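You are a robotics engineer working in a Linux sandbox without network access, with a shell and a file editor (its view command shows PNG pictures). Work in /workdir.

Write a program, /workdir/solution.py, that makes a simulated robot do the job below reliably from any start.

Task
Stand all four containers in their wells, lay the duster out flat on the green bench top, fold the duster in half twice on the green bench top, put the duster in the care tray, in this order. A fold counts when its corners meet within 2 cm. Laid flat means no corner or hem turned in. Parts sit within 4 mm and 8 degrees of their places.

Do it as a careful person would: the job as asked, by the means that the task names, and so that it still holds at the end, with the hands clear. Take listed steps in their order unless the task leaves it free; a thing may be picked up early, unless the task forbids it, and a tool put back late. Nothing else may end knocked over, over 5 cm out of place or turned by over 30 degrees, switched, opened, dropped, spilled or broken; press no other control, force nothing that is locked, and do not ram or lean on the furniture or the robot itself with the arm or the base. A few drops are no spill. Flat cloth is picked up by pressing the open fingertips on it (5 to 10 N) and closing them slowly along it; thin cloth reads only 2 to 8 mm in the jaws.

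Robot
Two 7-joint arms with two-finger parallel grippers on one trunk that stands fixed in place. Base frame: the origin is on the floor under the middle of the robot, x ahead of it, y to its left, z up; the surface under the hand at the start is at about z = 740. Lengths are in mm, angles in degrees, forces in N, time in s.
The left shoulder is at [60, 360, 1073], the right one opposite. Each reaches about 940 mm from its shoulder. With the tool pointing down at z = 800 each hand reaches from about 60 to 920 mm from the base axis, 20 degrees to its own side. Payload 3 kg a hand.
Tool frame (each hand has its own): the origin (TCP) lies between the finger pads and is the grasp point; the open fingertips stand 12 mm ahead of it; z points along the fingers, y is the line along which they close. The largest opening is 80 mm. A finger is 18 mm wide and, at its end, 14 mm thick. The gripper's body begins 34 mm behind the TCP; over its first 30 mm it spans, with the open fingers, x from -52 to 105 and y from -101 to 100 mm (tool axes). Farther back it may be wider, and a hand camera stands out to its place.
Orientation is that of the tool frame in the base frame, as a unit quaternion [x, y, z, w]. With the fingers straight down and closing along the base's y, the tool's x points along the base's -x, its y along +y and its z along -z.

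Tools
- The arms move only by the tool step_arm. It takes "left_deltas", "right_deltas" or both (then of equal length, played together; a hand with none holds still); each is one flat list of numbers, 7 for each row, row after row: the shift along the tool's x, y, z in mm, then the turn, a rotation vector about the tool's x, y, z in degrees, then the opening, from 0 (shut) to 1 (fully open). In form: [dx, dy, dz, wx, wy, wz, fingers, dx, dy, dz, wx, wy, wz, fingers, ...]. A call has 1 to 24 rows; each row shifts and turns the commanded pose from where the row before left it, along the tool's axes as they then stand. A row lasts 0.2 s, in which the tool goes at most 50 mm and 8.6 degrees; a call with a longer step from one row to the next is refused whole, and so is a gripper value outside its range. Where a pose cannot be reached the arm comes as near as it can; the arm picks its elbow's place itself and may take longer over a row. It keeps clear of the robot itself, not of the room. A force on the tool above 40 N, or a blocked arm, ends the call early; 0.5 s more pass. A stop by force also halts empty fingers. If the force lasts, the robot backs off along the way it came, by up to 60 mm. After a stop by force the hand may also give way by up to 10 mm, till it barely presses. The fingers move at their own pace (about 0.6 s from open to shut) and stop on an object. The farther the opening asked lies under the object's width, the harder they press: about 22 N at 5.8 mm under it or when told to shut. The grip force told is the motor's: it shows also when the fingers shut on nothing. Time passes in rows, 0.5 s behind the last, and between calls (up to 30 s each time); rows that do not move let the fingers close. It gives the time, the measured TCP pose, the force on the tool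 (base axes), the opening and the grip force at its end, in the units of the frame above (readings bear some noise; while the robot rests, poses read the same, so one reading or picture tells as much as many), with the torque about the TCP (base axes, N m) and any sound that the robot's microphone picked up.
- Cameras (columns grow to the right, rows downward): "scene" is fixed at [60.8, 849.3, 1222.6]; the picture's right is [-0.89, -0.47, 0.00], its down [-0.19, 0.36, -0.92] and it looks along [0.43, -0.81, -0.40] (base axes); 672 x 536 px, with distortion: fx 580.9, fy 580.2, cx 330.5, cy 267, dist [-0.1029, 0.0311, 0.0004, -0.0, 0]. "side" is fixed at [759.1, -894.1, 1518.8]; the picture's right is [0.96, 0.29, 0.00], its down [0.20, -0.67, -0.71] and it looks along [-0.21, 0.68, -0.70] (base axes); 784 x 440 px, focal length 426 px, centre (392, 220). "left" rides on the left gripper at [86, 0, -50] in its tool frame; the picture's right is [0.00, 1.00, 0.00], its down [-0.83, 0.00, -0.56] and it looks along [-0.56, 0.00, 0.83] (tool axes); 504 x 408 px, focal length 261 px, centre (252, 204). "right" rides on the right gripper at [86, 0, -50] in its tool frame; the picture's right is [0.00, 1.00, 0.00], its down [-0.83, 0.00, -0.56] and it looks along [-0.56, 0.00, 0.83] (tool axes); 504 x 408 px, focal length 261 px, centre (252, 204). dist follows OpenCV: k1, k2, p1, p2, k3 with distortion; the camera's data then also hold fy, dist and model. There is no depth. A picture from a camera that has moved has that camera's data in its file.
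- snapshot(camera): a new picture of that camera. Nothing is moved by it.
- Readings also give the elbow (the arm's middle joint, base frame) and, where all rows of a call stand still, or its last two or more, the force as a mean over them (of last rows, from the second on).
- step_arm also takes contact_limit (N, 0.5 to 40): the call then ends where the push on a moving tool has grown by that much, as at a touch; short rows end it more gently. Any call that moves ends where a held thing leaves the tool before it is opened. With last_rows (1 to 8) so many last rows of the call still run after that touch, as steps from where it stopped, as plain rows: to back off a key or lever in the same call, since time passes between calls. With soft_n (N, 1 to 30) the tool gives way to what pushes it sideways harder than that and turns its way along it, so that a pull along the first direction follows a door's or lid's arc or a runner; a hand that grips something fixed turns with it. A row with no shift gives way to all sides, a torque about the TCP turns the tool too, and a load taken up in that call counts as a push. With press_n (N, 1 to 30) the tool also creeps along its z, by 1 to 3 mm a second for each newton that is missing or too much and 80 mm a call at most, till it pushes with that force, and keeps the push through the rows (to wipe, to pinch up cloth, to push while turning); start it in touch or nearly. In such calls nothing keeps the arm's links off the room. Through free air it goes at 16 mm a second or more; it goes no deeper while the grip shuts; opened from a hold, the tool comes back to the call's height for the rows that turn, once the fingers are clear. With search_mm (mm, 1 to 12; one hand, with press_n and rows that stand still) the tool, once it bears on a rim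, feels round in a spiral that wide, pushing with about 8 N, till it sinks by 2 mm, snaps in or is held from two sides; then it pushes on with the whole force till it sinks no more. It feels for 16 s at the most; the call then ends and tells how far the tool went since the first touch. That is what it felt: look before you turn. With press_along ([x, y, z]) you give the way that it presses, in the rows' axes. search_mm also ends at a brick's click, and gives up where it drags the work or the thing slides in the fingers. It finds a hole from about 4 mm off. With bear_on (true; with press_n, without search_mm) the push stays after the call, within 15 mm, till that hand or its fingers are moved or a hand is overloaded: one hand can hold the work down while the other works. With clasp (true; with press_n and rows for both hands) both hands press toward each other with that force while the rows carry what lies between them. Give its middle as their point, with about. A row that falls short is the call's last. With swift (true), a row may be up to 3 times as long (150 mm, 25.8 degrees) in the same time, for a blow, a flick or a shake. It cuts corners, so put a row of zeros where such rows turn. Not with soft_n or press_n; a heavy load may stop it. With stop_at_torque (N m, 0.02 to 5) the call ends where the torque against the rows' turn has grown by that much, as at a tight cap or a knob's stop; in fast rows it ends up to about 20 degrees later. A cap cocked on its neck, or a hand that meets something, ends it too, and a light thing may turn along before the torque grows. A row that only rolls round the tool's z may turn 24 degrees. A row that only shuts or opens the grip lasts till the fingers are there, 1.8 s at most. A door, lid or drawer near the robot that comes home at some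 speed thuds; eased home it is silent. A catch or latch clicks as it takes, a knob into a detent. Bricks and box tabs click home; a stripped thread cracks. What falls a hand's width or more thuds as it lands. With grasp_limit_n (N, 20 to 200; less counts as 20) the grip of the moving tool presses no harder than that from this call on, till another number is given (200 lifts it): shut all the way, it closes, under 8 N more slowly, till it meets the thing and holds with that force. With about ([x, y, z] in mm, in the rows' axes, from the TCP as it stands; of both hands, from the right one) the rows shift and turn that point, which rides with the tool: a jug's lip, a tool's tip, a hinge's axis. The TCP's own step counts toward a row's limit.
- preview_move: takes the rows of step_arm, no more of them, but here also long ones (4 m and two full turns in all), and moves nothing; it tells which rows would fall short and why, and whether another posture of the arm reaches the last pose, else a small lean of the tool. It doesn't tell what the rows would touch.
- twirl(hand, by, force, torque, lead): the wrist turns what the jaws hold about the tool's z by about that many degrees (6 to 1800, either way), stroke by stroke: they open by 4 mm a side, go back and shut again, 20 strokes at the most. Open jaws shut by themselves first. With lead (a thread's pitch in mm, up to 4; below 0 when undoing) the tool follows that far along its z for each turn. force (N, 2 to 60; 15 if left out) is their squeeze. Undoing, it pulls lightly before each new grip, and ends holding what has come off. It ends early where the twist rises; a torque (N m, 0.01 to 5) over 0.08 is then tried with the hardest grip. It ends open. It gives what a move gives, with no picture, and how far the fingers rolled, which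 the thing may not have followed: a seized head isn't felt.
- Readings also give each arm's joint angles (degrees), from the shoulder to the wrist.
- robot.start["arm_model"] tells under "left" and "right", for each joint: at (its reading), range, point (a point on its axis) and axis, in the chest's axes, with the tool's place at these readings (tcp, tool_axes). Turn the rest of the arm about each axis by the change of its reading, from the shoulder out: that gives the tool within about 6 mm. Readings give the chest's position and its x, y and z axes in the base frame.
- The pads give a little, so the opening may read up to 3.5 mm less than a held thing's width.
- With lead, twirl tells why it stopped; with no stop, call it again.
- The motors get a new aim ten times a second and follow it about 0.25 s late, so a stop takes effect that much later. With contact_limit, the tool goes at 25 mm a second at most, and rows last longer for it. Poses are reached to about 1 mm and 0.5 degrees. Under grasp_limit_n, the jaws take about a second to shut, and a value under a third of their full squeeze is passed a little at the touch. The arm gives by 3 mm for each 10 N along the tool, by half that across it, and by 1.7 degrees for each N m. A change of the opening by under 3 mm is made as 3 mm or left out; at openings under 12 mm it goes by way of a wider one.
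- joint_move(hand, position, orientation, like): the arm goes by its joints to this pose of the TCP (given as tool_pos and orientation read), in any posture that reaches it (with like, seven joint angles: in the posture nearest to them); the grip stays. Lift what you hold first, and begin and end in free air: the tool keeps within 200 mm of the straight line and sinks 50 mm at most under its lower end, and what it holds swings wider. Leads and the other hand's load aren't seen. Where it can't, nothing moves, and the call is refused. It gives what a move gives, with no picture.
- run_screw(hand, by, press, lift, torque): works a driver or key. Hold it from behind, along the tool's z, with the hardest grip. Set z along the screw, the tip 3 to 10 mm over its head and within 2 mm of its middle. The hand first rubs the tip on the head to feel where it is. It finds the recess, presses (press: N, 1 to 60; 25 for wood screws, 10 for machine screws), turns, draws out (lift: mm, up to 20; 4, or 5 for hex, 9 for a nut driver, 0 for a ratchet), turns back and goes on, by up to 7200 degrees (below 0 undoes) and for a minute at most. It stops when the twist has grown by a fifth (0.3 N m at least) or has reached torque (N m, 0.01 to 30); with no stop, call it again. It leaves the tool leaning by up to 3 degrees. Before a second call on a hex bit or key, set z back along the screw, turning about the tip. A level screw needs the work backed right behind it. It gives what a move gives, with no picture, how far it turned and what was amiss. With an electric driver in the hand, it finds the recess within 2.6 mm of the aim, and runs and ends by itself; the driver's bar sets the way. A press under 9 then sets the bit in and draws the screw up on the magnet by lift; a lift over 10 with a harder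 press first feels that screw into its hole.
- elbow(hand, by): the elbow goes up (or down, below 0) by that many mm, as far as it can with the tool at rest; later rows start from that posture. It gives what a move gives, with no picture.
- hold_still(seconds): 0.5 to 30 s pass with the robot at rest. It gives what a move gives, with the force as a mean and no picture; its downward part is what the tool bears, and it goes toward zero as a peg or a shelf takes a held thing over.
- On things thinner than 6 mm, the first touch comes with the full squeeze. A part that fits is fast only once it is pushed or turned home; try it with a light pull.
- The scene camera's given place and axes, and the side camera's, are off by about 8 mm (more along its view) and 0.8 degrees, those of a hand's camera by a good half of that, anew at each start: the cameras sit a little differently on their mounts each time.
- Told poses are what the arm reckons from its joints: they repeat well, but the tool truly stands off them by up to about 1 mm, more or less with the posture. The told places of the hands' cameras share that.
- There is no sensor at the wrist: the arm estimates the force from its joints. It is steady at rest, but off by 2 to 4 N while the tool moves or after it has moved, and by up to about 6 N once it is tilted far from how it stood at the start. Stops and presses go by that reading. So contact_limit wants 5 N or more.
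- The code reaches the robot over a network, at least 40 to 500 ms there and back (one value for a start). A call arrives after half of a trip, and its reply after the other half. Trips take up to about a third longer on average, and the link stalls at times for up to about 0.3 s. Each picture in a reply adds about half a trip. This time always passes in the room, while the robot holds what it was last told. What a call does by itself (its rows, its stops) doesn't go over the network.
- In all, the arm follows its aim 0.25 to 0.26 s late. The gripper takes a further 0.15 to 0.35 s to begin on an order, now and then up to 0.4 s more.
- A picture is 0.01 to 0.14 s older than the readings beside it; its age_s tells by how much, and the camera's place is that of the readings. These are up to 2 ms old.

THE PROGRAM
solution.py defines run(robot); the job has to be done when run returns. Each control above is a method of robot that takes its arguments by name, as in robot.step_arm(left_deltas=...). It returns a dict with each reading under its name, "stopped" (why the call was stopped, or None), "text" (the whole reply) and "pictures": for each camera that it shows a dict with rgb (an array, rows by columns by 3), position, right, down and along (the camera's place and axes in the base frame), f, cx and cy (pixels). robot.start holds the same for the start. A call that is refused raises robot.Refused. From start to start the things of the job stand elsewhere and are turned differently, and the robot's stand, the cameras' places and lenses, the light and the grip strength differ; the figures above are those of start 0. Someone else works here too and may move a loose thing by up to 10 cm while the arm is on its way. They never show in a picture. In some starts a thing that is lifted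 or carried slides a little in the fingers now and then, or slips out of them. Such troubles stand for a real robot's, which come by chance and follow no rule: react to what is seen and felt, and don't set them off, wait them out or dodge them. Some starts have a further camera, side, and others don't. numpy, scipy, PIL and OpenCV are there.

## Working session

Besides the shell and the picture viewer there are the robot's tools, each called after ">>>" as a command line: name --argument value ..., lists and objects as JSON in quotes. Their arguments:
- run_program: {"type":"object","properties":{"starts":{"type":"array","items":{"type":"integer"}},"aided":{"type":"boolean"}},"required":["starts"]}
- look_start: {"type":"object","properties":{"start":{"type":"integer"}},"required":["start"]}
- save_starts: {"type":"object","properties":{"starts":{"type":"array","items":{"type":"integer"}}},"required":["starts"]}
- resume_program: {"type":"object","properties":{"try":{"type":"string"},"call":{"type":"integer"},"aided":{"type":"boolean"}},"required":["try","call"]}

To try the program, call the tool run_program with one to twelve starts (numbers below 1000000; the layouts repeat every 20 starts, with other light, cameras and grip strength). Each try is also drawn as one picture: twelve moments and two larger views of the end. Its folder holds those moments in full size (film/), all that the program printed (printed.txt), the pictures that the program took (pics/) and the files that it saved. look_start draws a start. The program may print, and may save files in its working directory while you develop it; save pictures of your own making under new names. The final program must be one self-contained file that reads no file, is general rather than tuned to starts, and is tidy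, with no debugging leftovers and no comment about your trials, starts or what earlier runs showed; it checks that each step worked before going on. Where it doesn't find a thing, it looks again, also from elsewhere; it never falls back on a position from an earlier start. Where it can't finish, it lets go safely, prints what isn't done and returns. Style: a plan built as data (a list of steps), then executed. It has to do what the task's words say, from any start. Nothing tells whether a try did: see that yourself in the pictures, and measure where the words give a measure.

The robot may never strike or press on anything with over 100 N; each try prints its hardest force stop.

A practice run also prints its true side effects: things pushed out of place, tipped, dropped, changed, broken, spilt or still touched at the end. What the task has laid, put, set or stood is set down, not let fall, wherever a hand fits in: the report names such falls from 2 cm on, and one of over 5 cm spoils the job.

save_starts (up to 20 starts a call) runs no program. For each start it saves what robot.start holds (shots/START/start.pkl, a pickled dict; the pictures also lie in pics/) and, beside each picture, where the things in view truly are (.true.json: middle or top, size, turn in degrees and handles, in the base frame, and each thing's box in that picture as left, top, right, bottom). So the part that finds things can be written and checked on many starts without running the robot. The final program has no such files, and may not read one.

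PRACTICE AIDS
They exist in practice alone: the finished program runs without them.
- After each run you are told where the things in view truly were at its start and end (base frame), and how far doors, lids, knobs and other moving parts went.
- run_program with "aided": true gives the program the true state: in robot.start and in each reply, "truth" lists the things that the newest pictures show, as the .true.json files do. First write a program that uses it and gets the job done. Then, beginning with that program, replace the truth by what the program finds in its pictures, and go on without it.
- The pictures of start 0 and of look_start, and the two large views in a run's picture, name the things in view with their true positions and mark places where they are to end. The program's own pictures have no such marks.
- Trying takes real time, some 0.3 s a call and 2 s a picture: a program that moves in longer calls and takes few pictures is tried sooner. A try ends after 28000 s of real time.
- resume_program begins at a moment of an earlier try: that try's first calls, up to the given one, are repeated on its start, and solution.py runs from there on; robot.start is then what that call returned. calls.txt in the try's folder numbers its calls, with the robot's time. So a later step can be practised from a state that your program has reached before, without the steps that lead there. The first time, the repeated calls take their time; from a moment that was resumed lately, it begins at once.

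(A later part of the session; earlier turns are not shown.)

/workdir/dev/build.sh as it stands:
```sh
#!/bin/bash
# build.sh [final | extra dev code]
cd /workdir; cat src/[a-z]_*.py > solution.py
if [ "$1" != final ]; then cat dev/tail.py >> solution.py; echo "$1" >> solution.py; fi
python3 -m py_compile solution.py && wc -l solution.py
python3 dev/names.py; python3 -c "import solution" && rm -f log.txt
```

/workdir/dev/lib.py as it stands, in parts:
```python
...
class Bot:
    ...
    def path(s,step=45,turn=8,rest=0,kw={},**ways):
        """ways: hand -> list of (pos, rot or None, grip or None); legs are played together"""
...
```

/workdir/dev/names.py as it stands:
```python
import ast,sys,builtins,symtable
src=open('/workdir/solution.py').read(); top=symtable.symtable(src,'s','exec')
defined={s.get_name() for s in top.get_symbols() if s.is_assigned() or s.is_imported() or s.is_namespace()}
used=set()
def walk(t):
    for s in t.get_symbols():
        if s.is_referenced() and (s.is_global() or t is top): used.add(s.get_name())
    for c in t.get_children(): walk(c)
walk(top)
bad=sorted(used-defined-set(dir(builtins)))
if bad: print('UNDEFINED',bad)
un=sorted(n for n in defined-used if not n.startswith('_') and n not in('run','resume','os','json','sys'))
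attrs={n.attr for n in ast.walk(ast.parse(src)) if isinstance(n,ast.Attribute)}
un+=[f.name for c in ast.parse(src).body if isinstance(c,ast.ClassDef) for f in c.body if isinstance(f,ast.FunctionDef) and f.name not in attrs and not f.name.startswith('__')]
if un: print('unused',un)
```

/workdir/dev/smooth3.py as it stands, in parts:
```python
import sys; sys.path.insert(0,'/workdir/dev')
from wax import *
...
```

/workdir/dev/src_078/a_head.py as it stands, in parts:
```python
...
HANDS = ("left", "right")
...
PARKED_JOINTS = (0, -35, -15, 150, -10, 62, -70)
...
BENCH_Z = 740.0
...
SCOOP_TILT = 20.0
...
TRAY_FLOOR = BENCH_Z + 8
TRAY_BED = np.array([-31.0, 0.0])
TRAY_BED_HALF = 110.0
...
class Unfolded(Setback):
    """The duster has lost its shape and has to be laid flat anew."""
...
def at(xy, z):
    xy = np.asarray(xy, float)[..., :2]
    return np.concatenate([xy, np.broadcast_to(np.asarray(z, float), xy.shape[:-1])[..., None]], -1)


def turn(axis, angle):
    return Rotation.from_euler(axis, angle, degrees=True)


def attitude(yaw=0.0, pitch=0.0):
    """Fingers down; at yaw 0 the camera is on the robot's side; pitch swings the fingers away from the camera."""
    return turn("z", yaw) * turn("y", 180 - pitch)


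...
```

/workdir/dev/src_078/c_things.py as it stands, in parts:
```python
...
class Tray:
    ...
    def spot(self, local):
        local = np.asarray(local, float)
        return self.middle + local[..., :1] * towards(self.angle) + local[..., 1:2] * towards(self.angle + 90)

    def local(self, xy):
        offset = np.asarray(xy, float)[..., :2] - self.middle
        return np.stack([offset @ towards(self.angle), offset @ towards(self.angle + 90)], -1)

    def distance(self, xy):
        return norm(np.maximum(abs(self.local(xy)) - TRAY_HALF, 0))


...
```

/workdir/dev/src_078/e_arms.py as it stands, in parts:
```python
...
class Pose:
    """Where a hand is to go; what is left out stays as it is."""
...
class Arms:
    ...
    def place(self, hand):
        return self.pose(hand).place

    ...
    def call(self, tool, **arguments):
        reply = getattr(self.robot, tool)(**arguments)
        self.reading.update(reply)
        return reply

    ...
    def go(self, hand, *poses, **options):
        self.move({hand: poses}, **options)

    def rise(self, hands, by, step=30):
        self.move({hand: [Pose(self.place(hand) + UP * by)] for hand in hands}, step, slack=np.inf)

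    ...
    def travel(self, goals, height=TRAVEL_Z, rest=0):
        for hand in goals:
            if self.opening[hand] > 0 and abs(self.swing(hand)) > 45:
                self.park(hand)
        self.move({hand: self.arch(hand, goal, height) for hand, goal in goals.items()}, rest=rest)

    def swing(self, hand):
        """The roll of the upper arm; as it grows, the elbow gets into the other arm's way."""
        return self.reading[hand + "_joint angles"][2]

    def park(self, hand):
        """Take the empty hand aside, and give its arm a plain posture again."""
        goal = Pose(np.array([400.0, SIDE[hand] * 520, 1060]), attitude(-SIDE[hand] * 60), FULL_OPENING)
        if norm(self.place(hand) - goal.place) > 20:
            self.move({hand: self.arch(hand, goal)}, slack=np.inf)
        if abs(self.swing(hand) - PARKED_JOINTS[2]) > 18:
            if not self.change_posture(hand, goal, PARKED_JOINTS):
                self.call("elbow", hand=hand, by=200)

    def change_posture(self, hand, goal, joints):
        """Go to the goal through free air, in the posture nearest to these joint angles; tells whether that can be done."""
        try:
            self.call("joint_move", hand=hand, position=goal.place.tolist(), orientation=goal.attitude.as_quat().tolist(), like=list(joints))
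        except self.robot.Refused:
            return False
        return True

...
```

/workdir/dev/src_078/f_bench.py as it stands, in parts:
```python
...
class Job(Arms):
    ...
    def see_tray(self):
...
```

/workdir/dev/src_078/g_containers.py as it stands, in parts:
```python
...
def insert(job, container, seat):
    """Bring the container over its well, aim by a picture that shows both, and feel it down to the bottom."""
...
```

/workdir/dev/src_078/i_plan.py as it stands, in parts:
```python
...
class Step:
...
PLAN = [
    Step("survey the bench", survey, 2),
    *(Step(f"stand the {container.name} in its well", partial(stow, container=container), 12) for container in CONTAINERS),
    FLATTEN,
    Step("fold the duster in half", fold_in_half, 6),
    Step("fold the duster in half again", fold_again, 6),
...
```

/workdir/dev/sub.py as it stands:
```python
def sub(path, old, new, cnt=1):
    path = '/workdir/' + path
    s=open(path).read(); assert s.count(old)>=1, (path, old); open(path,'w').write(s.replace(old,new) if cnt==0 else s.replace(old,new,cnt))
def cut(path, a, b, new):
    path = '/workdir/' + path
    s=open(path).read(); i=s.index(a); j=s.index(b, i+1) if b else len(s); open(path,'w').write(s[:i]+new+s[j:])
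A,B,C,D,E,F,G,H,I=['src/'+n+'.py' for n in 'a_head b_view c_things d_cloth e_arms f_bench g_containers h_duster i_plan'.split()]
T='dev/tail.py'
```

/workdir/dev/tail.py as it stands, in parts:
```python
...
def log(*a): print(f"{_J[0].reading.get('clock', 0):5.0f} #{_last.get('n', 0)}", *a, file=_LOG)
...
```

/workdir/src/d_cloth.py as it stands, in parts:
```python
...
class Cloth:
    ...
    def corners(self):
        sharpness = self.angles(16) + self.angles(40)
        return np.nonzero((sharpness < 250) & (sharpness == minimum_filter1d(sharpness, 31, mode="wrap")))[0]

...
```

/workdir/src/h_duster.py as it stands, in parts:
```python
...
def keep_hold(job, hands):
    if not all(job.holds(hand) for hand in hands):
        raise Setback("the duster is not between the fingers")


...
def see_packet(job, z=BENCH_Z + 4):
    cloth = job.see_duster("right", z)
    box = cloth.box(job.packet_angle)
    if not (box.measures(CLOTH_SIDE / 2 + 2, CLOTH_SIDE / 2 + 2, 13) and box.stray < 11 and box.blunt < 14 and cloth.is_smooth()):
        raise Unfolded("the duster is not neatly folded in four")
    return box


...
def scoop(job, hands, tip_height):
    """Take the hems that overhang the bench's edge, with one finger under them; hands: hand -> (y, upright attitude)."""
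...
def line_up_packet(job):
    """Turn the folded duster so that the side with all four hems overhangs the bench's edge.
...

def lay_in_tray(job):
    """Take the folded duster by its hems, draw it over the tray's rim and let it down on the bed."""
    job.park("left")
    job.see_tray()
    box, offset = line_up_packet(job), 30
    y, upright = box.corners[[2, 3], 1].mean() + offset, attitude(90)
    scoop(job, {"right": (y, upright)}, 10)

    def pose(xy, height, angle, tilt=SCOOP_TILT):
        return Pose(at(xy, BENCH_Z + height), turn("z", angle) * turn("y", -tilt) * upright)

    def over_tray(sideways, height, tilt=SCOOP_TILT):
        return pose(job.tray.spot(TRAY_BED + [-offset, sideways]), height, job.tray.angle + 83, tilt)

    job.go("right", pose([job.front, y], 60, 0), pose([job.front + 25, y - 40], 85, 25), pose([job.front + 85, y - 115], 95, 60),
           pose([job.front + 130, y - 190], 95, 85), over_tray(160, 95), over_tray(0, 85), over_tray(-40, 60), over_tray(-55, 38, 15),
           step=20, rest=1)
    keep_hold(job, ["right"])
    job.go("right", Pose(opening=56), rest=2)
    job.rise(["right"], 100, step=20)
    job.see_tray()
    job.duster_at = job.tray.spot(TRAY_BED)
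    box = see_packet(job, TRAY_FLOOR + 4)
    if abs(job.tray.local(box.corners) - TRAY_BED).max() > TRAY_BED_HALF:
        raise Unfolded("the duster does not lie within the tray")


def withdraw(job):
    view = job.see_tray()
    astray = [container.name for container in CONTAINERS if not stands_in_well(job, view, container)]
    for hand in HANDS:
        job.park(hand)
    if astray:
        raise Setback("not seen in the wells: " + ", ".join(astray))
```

```bash
cd /workdir; cat > /tmp/e2.py <<'E'
import sys; sys.path.insert(0,'/workdir/dev')
from sub import *
cut(H,'def lay_in_tray(job):','def withdraw(job):','''def way_to_tray(job, y, offset):
    """Poses that draw the folded duster from the bench's edge over the tray's rim and down to its bed.

    The hand holds it so far from its middle; close to the robot the fingers point back, which keeps the arm off the trunk.
    """
    def pose(xy, height, angle, tilt=SCOOP_TILT):
        back = np.interp(xy[0], (370, 430), (14, 0)) * (angle > 62)
        return Pose(at(xy, BENCH_Z + height), turn("y", back) * turn("z", angle) * turn("y", -tilt) * attitude(90))

    def over_tray(sideways, height, tilt=SCOOP_TILT):
        return pose(job.tray.spot(TRAY_BED + [-offset, sideways]), height, job.tray.angle + 83, tilt)

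    return [pose([job.front, y], 60, 0), pose([job.front + 25, y - 40], 85, 25), pose([job.front + 85, y - 115], 95, 60),
            pose([job.front + 130, y - 190], 95, 85), over_tray(160, 95), over_tray(0, 85), over_tray(-40, 60), over_tray(-55, 38, 15)]


def lay_in_tray(job):
    """Take the folded duster by its hems, near its loose corners, and draw it into the tray."""
    job.park("left")
    job.see_tray()
    if job.tray.distance(see_packet(job).middle) > 0:
        offset = 30
        y = line_up_packet(job).corners[[2, 3], 1].mean() + offset
        scoop(job, {"right": (y, attitude(90))}, 10)
        job.go("right", *way_to_tray(job, y, offset), step=20, rest=1)
        keep_hold(job, ["right"])
        job.go("right", Pose(opening=56), rest=2)
        job.rise(["right"], 100, step=20)
        job.see_tray()
        job.duster_at = job.tray.spot(TRAY_BED)
    box = see_packet(job, TRAY_FLOOR + 4)
    if abs(job.tray.local(box.corners) - TRAY_BED).max() > TRAY_BED_HALF:
        raise Unfolded("the duster does not lie within the tray")


''')
sub(E,'''            if self.opening[hand] > 0 and abs(self.swing(hand)) > 45:''','''            if self.opening[hand] > 0 and self.is_awkward(hand, 0, 45):''')
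cut(E,'    def swing(self, hand):','    def park(','''    def is_awkward(self, hand, roll, slack):
        """Whether the wrist is bent backward or the upper arm rolled so far that the elbow gets into the other arm's way."""
        joints = self.reading[hand + "_joint angles"]
        return abs(joints[2] - roll) > slack or joints[5] < 0

''')
sub(E,'''        if abs(self.swing(hand) - PARKED_JOINTS[2]) > 18:
            if not self.change_posture(hand, goal, PARKED_JOINTS):
                self.call("elbow", hand=hand, by=200)''','''        if self.is_awkward(hand, PARKED_JOINTS[2], 18) and not self.change_posture(hand, goal, PARKED_JOINTS):
            self.call("elbow", hand=hand, by=200)''')
E
python3 /tmp/e2.py; cat > dev/x_dry.py <<'E'
LIMIT=600; MAXSB=2
def _dry(job):
    def st(tag):
        log(tag, *[f"{h[0]} {job.place(h).round()} q {np.round(job.reading[h + '_joint angles']).astype(int)} el {np.round(job.reading[h + '_elbow'])}" for h in HANDS[1:]])
    def tr(tag, f):
        try: f(); st('OK ' + tag)
        except (Setback, job.robot.Refused) as e: st('FAIL ' + tag + ' ' + str(e)[:100])
    def home():
        job.rise(HANDS, 60)
        for h in HANDS: job.park(h)
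    G['keep_hold'] = lambda *a: None
    home()
    cp = Arms.change_posture
    for var in 'AB':
      for y in (90, 150):
        if var == 'B': Arms.change_posture = lambda s, h, g, j: j is PARKED_JOINTS and cp(s, h, g, j)
        tr(f'{var}{y} scoop', lambda: scoop(job, {"right": (y, attitude(90))}, 10))
        for k, p in enumerate(way_to_tray(job, y, 30)):
            tr(f'{var}{y} c{k}', lambda: job.go('right', p, step=20, rest=1))
        job.go('right', Pose(opening=80), slack=np.inf); job.rise(['right'], 100); st('risen')
        home()
PLAN[1:] = [Step('dry', _dry, 1)]
E
dev/build.sh "$(cat dev/x_dry.py)"
```

```text
1914 solution.py
```

>>> run_program --starts '[11,18,13,6,3,10]' --aided true

```text
start 11: the program ran to its end; ended at 208 s after 103 calls; force stops 0; side effects: none; picture: runs/079_start11/film.png
truly, at the start (base frame, mm): light oil bottle middle [458.0, 221.0, 790.0], turned 30.0 degrees; metal polish pot middle [669.0, 98.0, 766.0], turned 154.0 degrees; grease tub middle [362.0, 103.0, 770.0], turned 163.0 degrees; wax stick middle [516.0, 335.0, 771.0], turned 111.0 degrees; duster middle [474.0, -82.0, 761.0], its own corners [[478.0, -98.0, 741.0], [426.0, 14.0, 745.0], [416.0, -124.0, 751.0], [545.0, -225.0, 741.0]], 27% lying open; green bench top top [510.0, -85.0, 740.0], turned 90.0 degrees; care tray top [404.0, -400.0, 748.0], turned 90.0 degrees; light switch rocker middle [784.0, 200.0, 1193.0], turned to 7.0 degrees (shut -7.0, open 7.0); care tray middle [435.0, -400.0, 754.0], turned -90.0 degrees
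truly, at the end (base frame, mm): light oil bottle middle [458.0, 221.0, 790.0], turned 30.0 degrees; metal polish pot middle [669.0, 98.0, 766.0], turned 154.0 degrees; grease tub middle [362.0, 103.0, 770.0], turned 163.0 degrees; wax stick middle [516.0, 335.0, 771.0], turned 111.0 degrees; duster middle [474.0, -82.0, 761.0], its own corners [[478.0, -98.0, 741.0], [426.0, 14.0, 745.0], [416.0, -124.0, 751.0], [545.0, -225.0, 741.0]], 27% lying open; green bench top top [510.0, -85.0, 740.0], turned 90.0 degrees; care tray top [404.0, -400.0, 748.0], turned 90.0 degrees; care tray middle [435.0, -400.0, 754.0], turned -90.0 degrees
truly, parts that move: light switch rocker turns from -7 (shut) to 7 (open) degrees: 7 at the start, 7 to 7 on the way, 7 at the end
last done: dry; setbacks 0; end 208s real 129s cpu 4

start 18: the program ran to its end; ended at 227 s after 103 calls; force stops 0; side effects: none; picture: runs/079_start18/film.png
truly, at the start (base frame, mm): light oil bottle middle [756.0, 77.0, 790.0], turned -45.0 degrees; metal polish pot middle [642.0, 225.0, 766.0], turned -124.0 degrees; grease tub middle [446.0, 138.0, 770.0], turned -174.0 degrees; wax stick middle [588.0, -13.0, 771.0], turned 153.0 degrees; duster middle [587.0, -112.0, 762.0], its own corners [[590.0, -110.0, 741.0], [526.0, -20.0, 760.0], [517.0, -166.0, 760.0], [624.0, -250.0, 741.0]], 27% lying open; green bench top top [560.0, -185.0, 740.0], turned 90.0 degrees; care tray top [454.0, -500.0, 748.0], turned 90.0 degrees; care tray middle [485.0, -500.0, 754.0], turned -90.0 degrees; light switch rocker middle [833.0, 100.0, 1193.0], turned to 7.0 degrees (shut -7.0, open 7.0)
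truly, at the end (base frame, mm): light oil bottle middle [756.0, 77.0, 790.0], turned -45.0 degrees; metal polish pot middle [642.0, 225.0, 766.0], turned -124.0 degrees; grease tub middle [446.0, 138.0, 770.0], turned -174.0 degrees; wax stick middle [588.0, -13.0, 771.0], turned 153.0 degrees; duster middle [587.0, -112.0, 762.0], its own corners [[590.0, -110.0, 741.0], [526.0, -20.0, 760.0], [517.0, -166.0, 760.0], [624.0, -250.0, 741.0]], 27% lying open; green bench top top [560.0, -185.0, 740.0], turned 90.0 degrees; care tray top [454.0, -500.0, 748.0], turned 90.0 degrees; care tray middle [485.0, -500.0, 754.0], turned -90.0 degrees
truly, parts that move: light switch rocker turns from -7 (shut) to 7 (open) degrees: 7 at the start, 7 to 7 on the way, 7 at the end; door lever turns from 0 (shut) to 40 (open) degrees: -0 at the start, -0 to -0 on the way, -0 at the end
last done: dry; setbacks 0; end 226s real 129s cpu 4

start 13: the program ran to its end; ended at 234 s after 102 calls; force stops 0; side effects: none; picture: runs/079_start13/film.png
truly, at the start (base frame, mm): light oil bottle middle [584.0, 92.0, 790.0], turned 173.0 degrees; metal polish pot middle [498.0, 136.0, 766.0], turned 32.0 degrees; grease tub middle [369.0, 260.0, 770.0], turned -91.0 degrees; wax stick middle [636.0, 242.0, 771.0], turned 171.0 degrees; duster middle [538.0, -154.0, 761.0], its own corners [[529.0, -158.0, 741.0], [509.0, -77.0, 741.0], [490.0, -167.0, 811.0], [546.0, -288.0, 741.0]], 23% lying open; green bench top top [560.0, -135.0, 740.0], turned 90.0 degrees; care tray top [454.0, -450.0, 748.0], turned 90.0 degrees; light switch rocker middle [833.0, 150.0, 1193.0], turned to 7.0 degrees (shut -7.0, open 7.0); care tray middle [485.0, -450.0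, 754.0], turned -90.0 degrees; door lever middle [872.0, 512.0, 1021.0], turned to -0.0 degrees (shut 0.0, open 40.0)
truly, at the end (base frame, mm): light oil bottle middle [584.0, 92.0, 790.0], turned 173.0 degrees; metal polish pot middle [498.0, 136.0, 766.0], turned 32.0 degrees; grease tub middle [369.0, 260.0, 770.0], turned -91.0 degrees; wax stick middle [636.0, 242.0, 771.0], turned 171.0 degrees; duster middle [538.0, -154.0, 761.0], its own corners [[529.0, -158.0, 741.0], [509.0, -77.0, 741.0], [490.0, -167.0, 811.0], [546.0, -288.0, 741.0]], 23% lying open; care tray top [454.0, -450.0, 748.0], turned 90.0 degrees; care tray middle [485.0, -450.0, 754.0], turned -90.0 degrees
truly, parts that move: light switch rocker turns from -7 (shut) to 7 (open) degrees: 7 at the start, 7 to 7 on the way, 7 at the end; door lever turns from 0 (shut) to 40 (open) degrees: -0 at the start, -0 to -0 on the way, -0 at the end
last done: dry; setbacks 0; end 234s real 118s cpu 4

start 6: the program ran to its end; ended at 204 s after 102 calls; force stops 0; side effects: none; picture: runs/079_start6/film.png
truly, at the start (base frame, mm): light oil bottle middle [471.0, 353.0, 790.0], turned -15.0 degrees; metal polish pot middle [719.0, 236.0, 766.0], turned 93.0 degrees; grease tub middle [542.0, 301.0, 770.0], turned 130.0 degrees; wax stick middle [667.0, 89.0, 771.0], turned 21.0 degrees; duster middle [531.0, -43.0, 762.0], its own corners [[536.0, -38.0, 741.0], [556.0, 53.0, 742.0], [479.0, 22.0, 797.0], [476.0, -145.0, 741.0]], 25% lying open; green bench top top [560.0, -35.0, 740.0], turned 90.0 degrees; care tray top [454.0, -350.0, 748.0], turned 90.0 degrees; light switch rocker middle [834.0, 250.0, 1193.0], turned to 7.0 degrees (shut -7.0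, open 7.0); care tray middle [485.0, -350.0, 754.0], turned -90.0 degrees
truly, at the end (base frame, mm): light oil bottle middle [471.0, 353.0, 790.0], turned -15.0 degrees; metal polish pot middle [719.0, 236.0, 766.0], turned 93.0 degrees; grease tub middle [542.0, 301.0, 770.0], turned 130.0 degrees; wax stick middle [667.0, 89.0, 771.0], turned 21.0 degrees; duster middle [531.0, -43.0, 762.0], its own corners [[536.0, -38.0, 741.0], [556.0, 53.0, 742.0], [479.0, 22.0, 797.0], [476.0, -145.0, 741.0]], 25% lying open; green bench top top [560.0, -35.0, 740.0], turned 90.0 degrees; care tray top [454.0, -350.0, 748.0], turned 90.0 degrees; care tray middle [485.0, -350.0, 754.0], turned -90.0 degrees
truly, parts that move: light switch rocker turns from -7 (shut) to 7 (open) degrees: 7 at the start, 7 to 7 on the way, 7 at the end
last done: dry; setbacks 0; end 204s real 106s cpu 4

start 3: the program ran to its end; ended at 238 s after 102 calls; force stops 0; side effects: none; picture: runs/079_start3/film.png
truly, at the start (base frame, mm): light oil bottle middle [431.0, 213.0, 790.0], turned 125.0 degrees; metal polish pot middle [565.0, 245.0, 766.0], turned 54.0 degrees; grease tub middle [511.0, 173.0, 770.0], turned 51.0 degrees; wax stick middle [492.0, 292.0, 771.0], turned 92.0 degrees; duster middle [537.0, -42.0, 763.0], its own corners [[534.0, -47.0, 741.0], [532.0, 65.0, 741.0], [566.0, -43.0, 794.0], [541.0, -186.0, 741.0]], 20% lying open; green bench top top [610.0, -35.0, 740.0], turned 90.0 degrees; care tray top [504.0, -350.0, 748.0], turned 90.0 degrees; light switch rocker middle [884.0, 250.0, 1193.0], turned to 7.0 degrees (shut -7.0, open 7.0); care tray middle [535.0, -350.0, 754.0], turned -90.0 degrees
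truly, at the end (base frame, mm): light oil bottle middle [431.0, 213.0, 790.0], turned 125.0 degrees; metal polish pot middle [565.0, 245.0, 766.0], turned 54.0 degrees; grease tub middle [511.0, 173.0, 770.0], turned 51.0 degrees; wax stick middle [492.0, 292.0, 771.0], turned 92.0 degrees; duster middle [537.0, -42.0, 763.0], its own corners [[534.0, -47.0, 741.0], [532.0, 65.0, 741.0], [566.0, -43.0, 794.0], [541.0, -186.0, 741.0]], 20% lying open; green bench top top [610.0, -35.0, 740.0], turned 90.0 degrees; care tray top [504.0, -350.0, 748.0], turned 90.0 degrees; care tray middle [535.0, -350.0, 754.0], turned -90.0 degrees
truly, parts that move: light switch rocker turns from -7 (shut) to 7 (open) degrees: 7 at the start, 7 to 7 on the way, 7 at the end; door lever turns from 0 (shut) to 40 (open) degrees: -0 at the start, -0 to -0 on the way, -0 at the end
last done: dry; setbacks 0; end 238s real 118s cpu 4

start 10: the program ran to its end; ended at 197 s after 100 calls; force stops 0; side effects: none; picture: runs/079_start10/film.png
truly, at the start (base frame, mm): light oil bottle middle [566.0, 318.0, 790.0], turned 95.0 degrees; metal polish pot middle [846.0, 338.0, 766.0], turned 124.0 degrees; grease tub middle [640.0, 208.0, 770.0], turned -62.0 degrees; wax stick middle [588.0, 207.0, 771.0], turned 99.0 degrees; duster middle [719.0, -20.0, 766.0], its own corners [[724.0, -31.0, 741.0], [698.0, 58.0, 741.0], [686.0, 34.0, 830.0], [701.0, -147.0, 741.0]], 22% lying open; care tray top [654.0, -350.0, 748.0], turned 90.0 degrees; care tray middle [685.0, -350.0, 754.0], turned -90.0 degrees
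truly, at the end (base frame, mm): light oil bottle middle [566.0, 318.0, 790.0], turned 95.0 degrees; metal polish pot middle [846.0, 338.0, 766.0], turned 124.0 degrees; grease tub middle [640.0, 208.0, 770.0], turned -62.0 degrees; wax stick middle [588.0, 207.0, 771.0], turned 99.0 degrees; duster middle [719.0, -20.0, 766.0], its own corners [[724.0, -31.0, 741.0], [698.0, 58.0, 741.0], [686.0, 34.0, 830.0], [701.0, -147.0, 741.0]], 22% lying open; care tray top [654.0, -350.0, 748.0], turned 90.0 degrees
truly, parts that move: light switch rocker turns from -7 (shut) to 7 (open) degrees: 7 at the start, 7 to 7 on the way, 7 at the end
last done: dry; setbacks 0; end 197s real 106s cpu 4
```

```bash
cd /workdir; for s in 11 18 13 6 3 10; do echo "-- $s"; grep "FAIL\|REACH\|STOP" runs/079_start$s/log.txt | cut -c1-200 | head -8; done; grep " [AB]90 \(scoop\|c[13457]\)" runs/079_start11/log.txt runs/079_start18/log.txt | cut -c6-150
```

```text
-- 11
  154 #77   REACH ['right hand out of reach, approached as far as the arm can: row 1 (row 1: joint 5, 6 at its end (1 is at the shoulder); short by 10.0 mm and 1.0 degrees)'] [ 400.  520. 1060.] q [ -
  154 #77 FAIL B90 c5 the right hand fell short of [ 374. -400.  825.] r [ 373. -248.  833.] q [ -22   28   26  132 -164  -33   -3] el [ 270. -406. 1319.]
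  155 #78   REACH ['right hand out of reach, approached as far as the arm can: row 3 (row 3: joint 5, 6 at its end (1 is at the shoulder); short by 20.0 mm and 1.0 degrees)'] [ 400.  520. 1060.] q [ -
  155 #78 FAIL B90 c6 the right hand fell short of [ 374. -440.  800.] r [ 372. -286.  825.] q [ -26   28   25  133 -165  -32   -8] el [ 267. -425. 1318.]
  156 #79   REACH ['right hand out of reach, approached as far as the arm can: row 3 (row 3: joint 5, 6 at its end (1 is at the shoulder); short by 20.0 mm and 1.0 degrees)'] [ 400.  520. 1060.] q [ -
  156 #79 FAIL B90 c7 the right hand fell short of [ 374. -455.  778.] r [ 371. -323.  812.] q [ -28   29   20  133 -165  -32  -14] el [ 269. -438. 1312.]
  159 #81   REACH ['right hand out of reach, approached as far as the arm can: row 1 (row 1: joint 5, 6 at its end (1 is at the shoulder); short by 21.0 mm and 0.0 degrees)'] [ 400.  520. 1060.] q [ -
  160 #82   REACH ['right hand out of reach, approached as far as the arm can: row 1 (row 1: joint 5, 6 at its end (1 is at the shoulder); short by 26.0 mm and 0.0 degrees)'] [ 400.  520. 1090.] q [ -
-- 18
-- 13
-- 6
-- 3
-- 10
079_start11/log.txt:   58 #34 OK A90 scoop r [237.  90. 762.] q [ 17  42  50 133 -88  47  46] el [ 280. -225. 1273.]
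079_start11/log.txt:   60 #36 OK A90 c1 r [264.  50. 825.] q [  0  28  58 144 -90  32  20] el [ 245. -291. 1333.]
079_start11/log.txt:   64 #38 OK A90 c3 r [ 368. -100.  835.] q [ -56   49   72  152  -55   29 -108] el [ 268. -528. 1261.]
079_start11/log.txt:   66 #39 OK A90 c4 r [ 374. -240.  836.] q [ -87   49   78  160  -55   37 -126] el [ 155. -605. 1267.]
079_start11/log.txt:   69 #40 OK A90 c5 r [ 375. -400.  824.] q [-111   51   78  157  -54   49 -151] el [  43. -629. 1257.]
079_start11/log.txt:   72 #42 OK A90 c7 r [ 373. -454.  778.] q [-106   50   67  152  -61   48 -153] el [  60. -633. 1252.]
079_start11/log.txt:  144 #71 OK B90 scoop r [237.  90. 762.] q [ 58  28  10 134 -68  25  41] el [ 165. -167. 1315.]
079_start11/log.txt:  147 #73 OK B90 c1 r [263.  49. 825.] q [ 49  14  10 145 -76  14  16] el [ 154. -233. 1359.]
079_start11/log.txt:  150 #75 OK B90 c3 r [ 369. -100.  835.] q [   2   31   24  123 -160  -33   13] el [ 287. -317. 1304.]
079_start11/log.txt:  153 #76 OK B90 c4 r [ 374. -240.  834.] q [ -21   28   27  132 -164  -33   -2] el [ 271. -402. 1319.]
079_start11/log.txt:  154 #77 FAIL B90 c5 the right hand fell short of [ 374. -400.  825.] r [ 373. -248.  833.] q [ -22   28   26  132 -164  -33
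079_start11/log.txt:  156 #79 FAIL B90 c7 the right hand fell short of [ 374. -455.  778.] r [ 371. -323.  812.] q [ -28   29   20  133 -165  -32
079_start18/log.txt:   58 #34 OK A90 scoop r [289.  90. 762.] q [ 15  42  47 130 -88  44  41] el [ 288. -236. 1271.]
079_start18/log.txt:   62 #36 OK A90 c1 r [316.  50. 825.] q [ -2  29  54 140 -89  30  14] el [ 256. -298. 1327.]
079_start18/log.txt:   65 #38 OK A90 c3 r [ 420. -100.  836.] q [ -49   41   66  148  -63   19 -104] el [ 269. -486. 1290.]
079_start18/log.txt:   69 #39 OK A90 c4 r [ 425. -340.  834.] q [ -98   46   75  158  -58   30 -142] el [ 104. -610. 1279.]
079_start18/log.txt:   72 #40 OK A90 c5 r [ 426. -499.  825.] q [-114   51   73  149  -54   43 -166] el [  25. -631. 1252.]
079_start18/log.txt:   75 #42 OK A90 c7 r [ 425. -554.  778.] q [-108   51   63  142  -61   40 -167] el [  47. -640. 1241.]
079_start18/log.txt:  150 #71 OK B90 scoop r [289.  90. 761.] q [ 60  29   2 132 -65  20  33] el [ 171. -164. 1309.]
079_start18/log.txt:  153 #73 OK B90 c1 r [316.  50. 826.] q [ 50  17   2 142 -71  10   6] el [ 167. -228. 1352.]
079_start18/log.txt:  157 #75 OK B90 c3 r [ 420. -100.  835.] q [ -45   36   62  149  -54   14 -111] el [ 264. -461. 1308.]
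079_start18/log.txt:  160 #76 OK B90 c4 r [ 425. -340.  836.] q [ -97   42   76  158  -53   28 -145] el [ 110. -595. 1294.]
079_start18/log.txt:  163 #77 OK B90 c5 r [ 424. -499.  824.] q [-113   48   73  149  -51   41 -168] el [  33. -623. 1265.]
079_start18/log.txt:  166 #79 OK B90 c7 r [ 425. -554.  778.] q [-106   49   62  143  -58   38 -169] el [  55. -634. 1250.]
```

```bash
cd /workdir; python3 dev/seq.py 078 | cut -c1-700; cat dev/seq.py; cat dev/pick.py
```

```text
0: fl1[.23] p5.0 H307 a2.0 H371 H372 a2.0 L fl2[.71h] p3.1,3.6 L fl3[.80h] p3.1,3.1 L fl4[.80h] p2.8,3.4 L fl5[.83h] p3.1,3.1 L fl6[.83h] p3.1,2.8 L fl7[.99h] DONE fo8[.99h] p3.1,3.1 se9[.50h] DONE se10[.50h] se11[.50h] s2.8,3.1 fo12[.30] fo13[.29] se14[.25] DONE se15[.25] se16[.25] s5.9 se17[.25] DONE DONE
1: fl1[.27] p7.8 H253 a2.7 H331 a1.9 H345 H342 a3.0 L fl2[.55] p3.5 H368 a1.9 H371 H368 a1.9 L fl3[.68h] p2.9,2.7 L fl4[.99h] DONE fo5[.98h] p2.9,2.7 se6[.50h] DONE se7[.50h] se8[.50h] s3.4,2.6 fo9[.29] fo10[.29] se11[.26] DONE se12[.26] se13[.26] s5.8 se14[.25] DONE DONE
4: fl1[.23] p6.4 H170 a2.8 H303 a2.0 H372 H373 a2.4 L fl2[.55h] fl3[.54h] fl4[.55] p3.2 H367 a2.0 H370 H350 aX H359 aX H363 aX !could_be_taken fl5[.33] p3.6 H321 a2.0 H350 H336 aX H341 aX H344 aX !could_be_taken fl6[.29] p4.0 H267 a2.4 H354 H300 a2.4 L fl7[.61h] p2.4,2.4 L fl8[.90h] p2.4,2.8 L fl9[.99h] fl10[.99h] p2.4,2.8 L fl11[1.00h] DONE fo12[1.00h] p2.4,2.4 se13[.50h] DONE se14[.51h] se15[.50h] s2.8,2.8 fo16[.26] fo17[.49] se18[.23] !folded_in_four fl19[.24]
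5: fl1[.27] p3.5 H334 a2.0 H368 H367 aX H367 a2.6 L fl2[.51h] fl3[.51h] fl4[.51h] p2.6 H378 a2.0 H366 H363 aX H366 aX H365 a2.6 L fl5[.54h] p3.2,2.6 L fl6[.44h] p3.5 H379 a2.0 H364 H361 a2.3 L fl7[.59h] p2.6,2.9 L fl8[1.00h] DONE fo9[1.00h] p3.2,3.2 se10[.51h] DONE se11[.51h] se12[.50h] s5.2,2.9 fo13[.45] fo14[.24] se15[.26] !folded_in_four fl16[.26] p4.9 H294 a3.5 H242 a3.5 H246 a4.6 H234 a5.2 H216 a5.2 H231 a2.9 H292 a2.0 H343 H354 aX H353 a2.3 L fl17[.58h] p2.9,2.9 L fl18[.95h] p2.9,3.2 L fl19[.99h] DONE fo20[.99h]
6: fl1[.24] p7.6 H193 a2.6 H348 H343 aX H341 aX H342 aX !could_be_taken fl2[.26] p2.3 H290 a4.0 H403 H407 a2.0 L fl3[.69h] p2.6,3.0 L fl4[.99h] DONE fo5[.99h] p2.6,2.6 se6[.50h] DONE se7[.50h] se8[.50h] s2.6,2.6 fo9[.30] fo10[.28] se11[.25] DONE se12[.25] se13[.26] s5.3 se14[.25] DONE DONE
7: fl1[.26] p6.1 H221 a2.9 H363 H333 aX H333 a2.2 L fl2[.49h] p2.9 H295 a1.9 H330 a2.2 H334 a1.3 H380 H382 a1.9 L fl3[.64h] p2.9,2.9 L fl4[1.00h] DONE fo5[1.00h] p2.9,2.6 se6[.50h] DONE se7[.51h] se8[.50h] s2.9,2.9 fo9[.30] fo10[.27] se11[.25] DONE se12[.25] se13[.25] s5.8 se14[.25] DONE DONE
9: fl1[.23] p3.5 H331 a2.0 H369 H342 aX H346 aX H315 aX !could_be_taken fl2[.33] p3.5 H365 aX H363 H363 a2.0 L fl3[.55h] p3.1,2.7 L fl4[.93h] p2.7,2.7 L fl5[1.00h] DONE fo6[1.00h] p3.1,3.1 se7[.50h] DONE se8[.50h] se9[.50h] s2.7,2.7 fo10[.26] fo11[.37] se12[.26] DONE se13[.26] se14[.26] s5.5 se15[.25] DONE DONE
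10: fl1[.23] p4.9 H201 a2.1 H332 a1.8 H359 H361 a1.8 L fl2[.63h] fl3[.62h] p3.1,2.9 L fl4[.97h] p2.9,3.1 L fl5[.97h] fl6[.99h] DONE fo7[.99h] p2.9,3.1 se8[.51h] DONE se9[.51h] se10[.50h] s3.1,3.4 !short se11[.29] !folded_in_half fl12[.29] p6.8 !angs_in_a_lump fl13[.18] p3.4 !short fl14[.19] p4.4 H240 a2.6 H311 a2.1 H348 H351 a2.6 L fl15[.66h] p3.9,2.9 L fl16[.86h] fl17[.94h] fl18[.94h] fl19[.96h] p2.9,2.9 L fl20[.98h] DONE fo21[.99h] p2.9,2.9 se22[.51h] DONE se23[.51h] se24[.51h] s2.9,3.1 fo25[.41] fo26[.32h] se27[.26] DONE se28[.26] se29[.25] s4.4 se30[.25] DONE DONE
11: fl1[.26] p3.0 H351 a1.9 H355 H345 a2.4 L fl2[.52] p15.0 H368 a1.9 H363 H365 aX H365 a2.2 L fl3[.52] p3.7 H357 a1.8 H380 H368 aX H368 a2.8 L fl4[.54h] p2.8,3.0 L fl5[.93h] p2.8,2.8 L fl6[.99h] DONE fo7[.99h] p2.8,2.8 se8[.50h] DONE se9[.50h] se10[.50h] s2.4,2.5 fo11[.30] fo12[.26] se13[.25] DONE se14[.25] se15[.25] s4.0 !short se16[.26] !folded_in_four fl17[.25] p2.8 H354 a2.0 H368 H349 a1.9 L fl18[.70h] fl19[.69h] p2.6,2.8 L fl20[.99h] DONE fo21[.99h] p2.8,2.5 se22[.50h] DONE se23[.50h] se24[.50h] s2.8,2.8 fo25[.30] fo26[.26] se27[.25] DONE se28[.25] se29[.25] s5.3 !short se30[.27] se31[.25] s4.5 !short se32[.13] se33[.26] !_nothing_moved DONE
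12: fl1[.26] p2.7 H318 a1.9 H364 H352 a1.9 L fl2[.69h] p3.0,2.7 L fl3[.99h] DONE fo4[.99h] p3.0,2.7 se5[.51h] DONE se6[.50h] se7[.51h] s3.0,2.7 fo8[.41] fo9[.39] se10[.25] DONE se11[.25] se12[.26] s5.7 se13[.25] DONE DONE
14: fl1[.23] p3.0 H300 a2.0 H356 H362 a1.8 L fl2[.71h] p3.0,2.5 L fl3[.96h] p2.5,3.0 L fl4[.99h] DONE fo5[.99h] p2.8,3.0 se6[.51h] DONE se7[.51h] se8[.50h] s3.2,2.5 fo9[.29] fo10[.26] se11[.25] DONE se12[.25] se13[.25] s6.0 se14[.25] DONE DONE
18: fl1[.26] p4.8 H303 a1.9 H340 H342 aX H341 a1.9 L fl2[.69h] p3.0,3.0 L fl3[.99h] DONE fo4[.99h] p3.0,2.6 se5[.50h] DONE se6[.50h] se7[.50h] s3.7,2.6 fo8[.48] fo9[.35] se10[.25] DONE se11[.25] se12[.25] s5.9 se13[.25] DONE DONE
import sys,re,glob
for d in sorted(glob.glob(f'/workdir/runs/{sys.argv[1]}_start*'),key=lambda d:int(d.split('start')[-1])):
    t=open(d+'/log.txt').read(); t=t[t.rfind('done: stand the oil'):] if 'done: stand the oil' in t else ''
    o=[]
    for l in t.split('\n'):
        if m:=re.search(r'cloth (\d+) (\w+) .*area ([\d.]+).* hems (\d+).*max (\d+)',l): o.append(f"{m[2][:2]}{m[1]}[{m[5] if m[2]=='trail' else m[3].lstrip('0')}{'h' if int(m[4]) else ''}]")
        elif m:=re.search(r'(pinched|scooped|caught) \[(.*)\]',l): o.append(m[1][0]+m[2].replace(' ',''))
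        elif m:=re.search(r'hang \w+ L (\d+)',l): o.append('H'+m[1])
        elif m:=re.search(r'air \w+ (\w+) ([-\d.]+)',l): o.append('a'+(m[2] if m[1]=='True' else 'X'))
        elif m:=re.search(r'lay (-?1)',l): o.append('L')
        elif 'setback' in l: o.append('!'+('short' if 'short' in l else 'miss' if 'between' in l else 'left' if 'left the' in l else l.split(': ')[1][-14:].replace(' ','_')))
        elif 'done:' in l and 'stand' not in l: o.append('DONE')
    print(d.split('start')[-1]+':',' '.join(o))
import sys,glob
from PIL import Image, ImageDraw
# pick.py ncols size run:start:n,n,n ...
n,S=int(sys.argv[1]),int(sys.argv[2]); ims=[]
for a in sys.argv[3:]:
    r,s,ks=a.split(':')
    for k in ks.split(','):
        f=f'/workdir/runs/{int(r):03d}_start{s}/'+(f'd{int(k):02d}.png' if k[0].isdigit() else k+'.png')
        im=Image.open(glob.glob(f)[0]).convert('RGB'); im=im.resize((S*im.width//im.height,S),Image.LANCZOS); ImageDraw.Draw(im).text((3,3),f'{s}:{k}',fill=(255,0,0)); ims.append(im)
rows=[ims[i:i+n] for i in range(0,len(ims),n)]
M=Image.new('RGB',(max(sum(i.width for i in r) for r in rows),S*len(rows)))
for y,r in enumerate(rows):
    x=0
    for im in r: M.paste(im,(x,y*S)); x+=im.width
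M.save('/workdir/dev/v.png')
```

```bash
cd /workdir; python3 dev/pick.py 6 300 78:0:2,3,4,5,6,7 78:1:2 78:4:2,3,4 78:11:2,3 78:5:2,3,4,5,6 78:7:2
```

```text
(no output)
```

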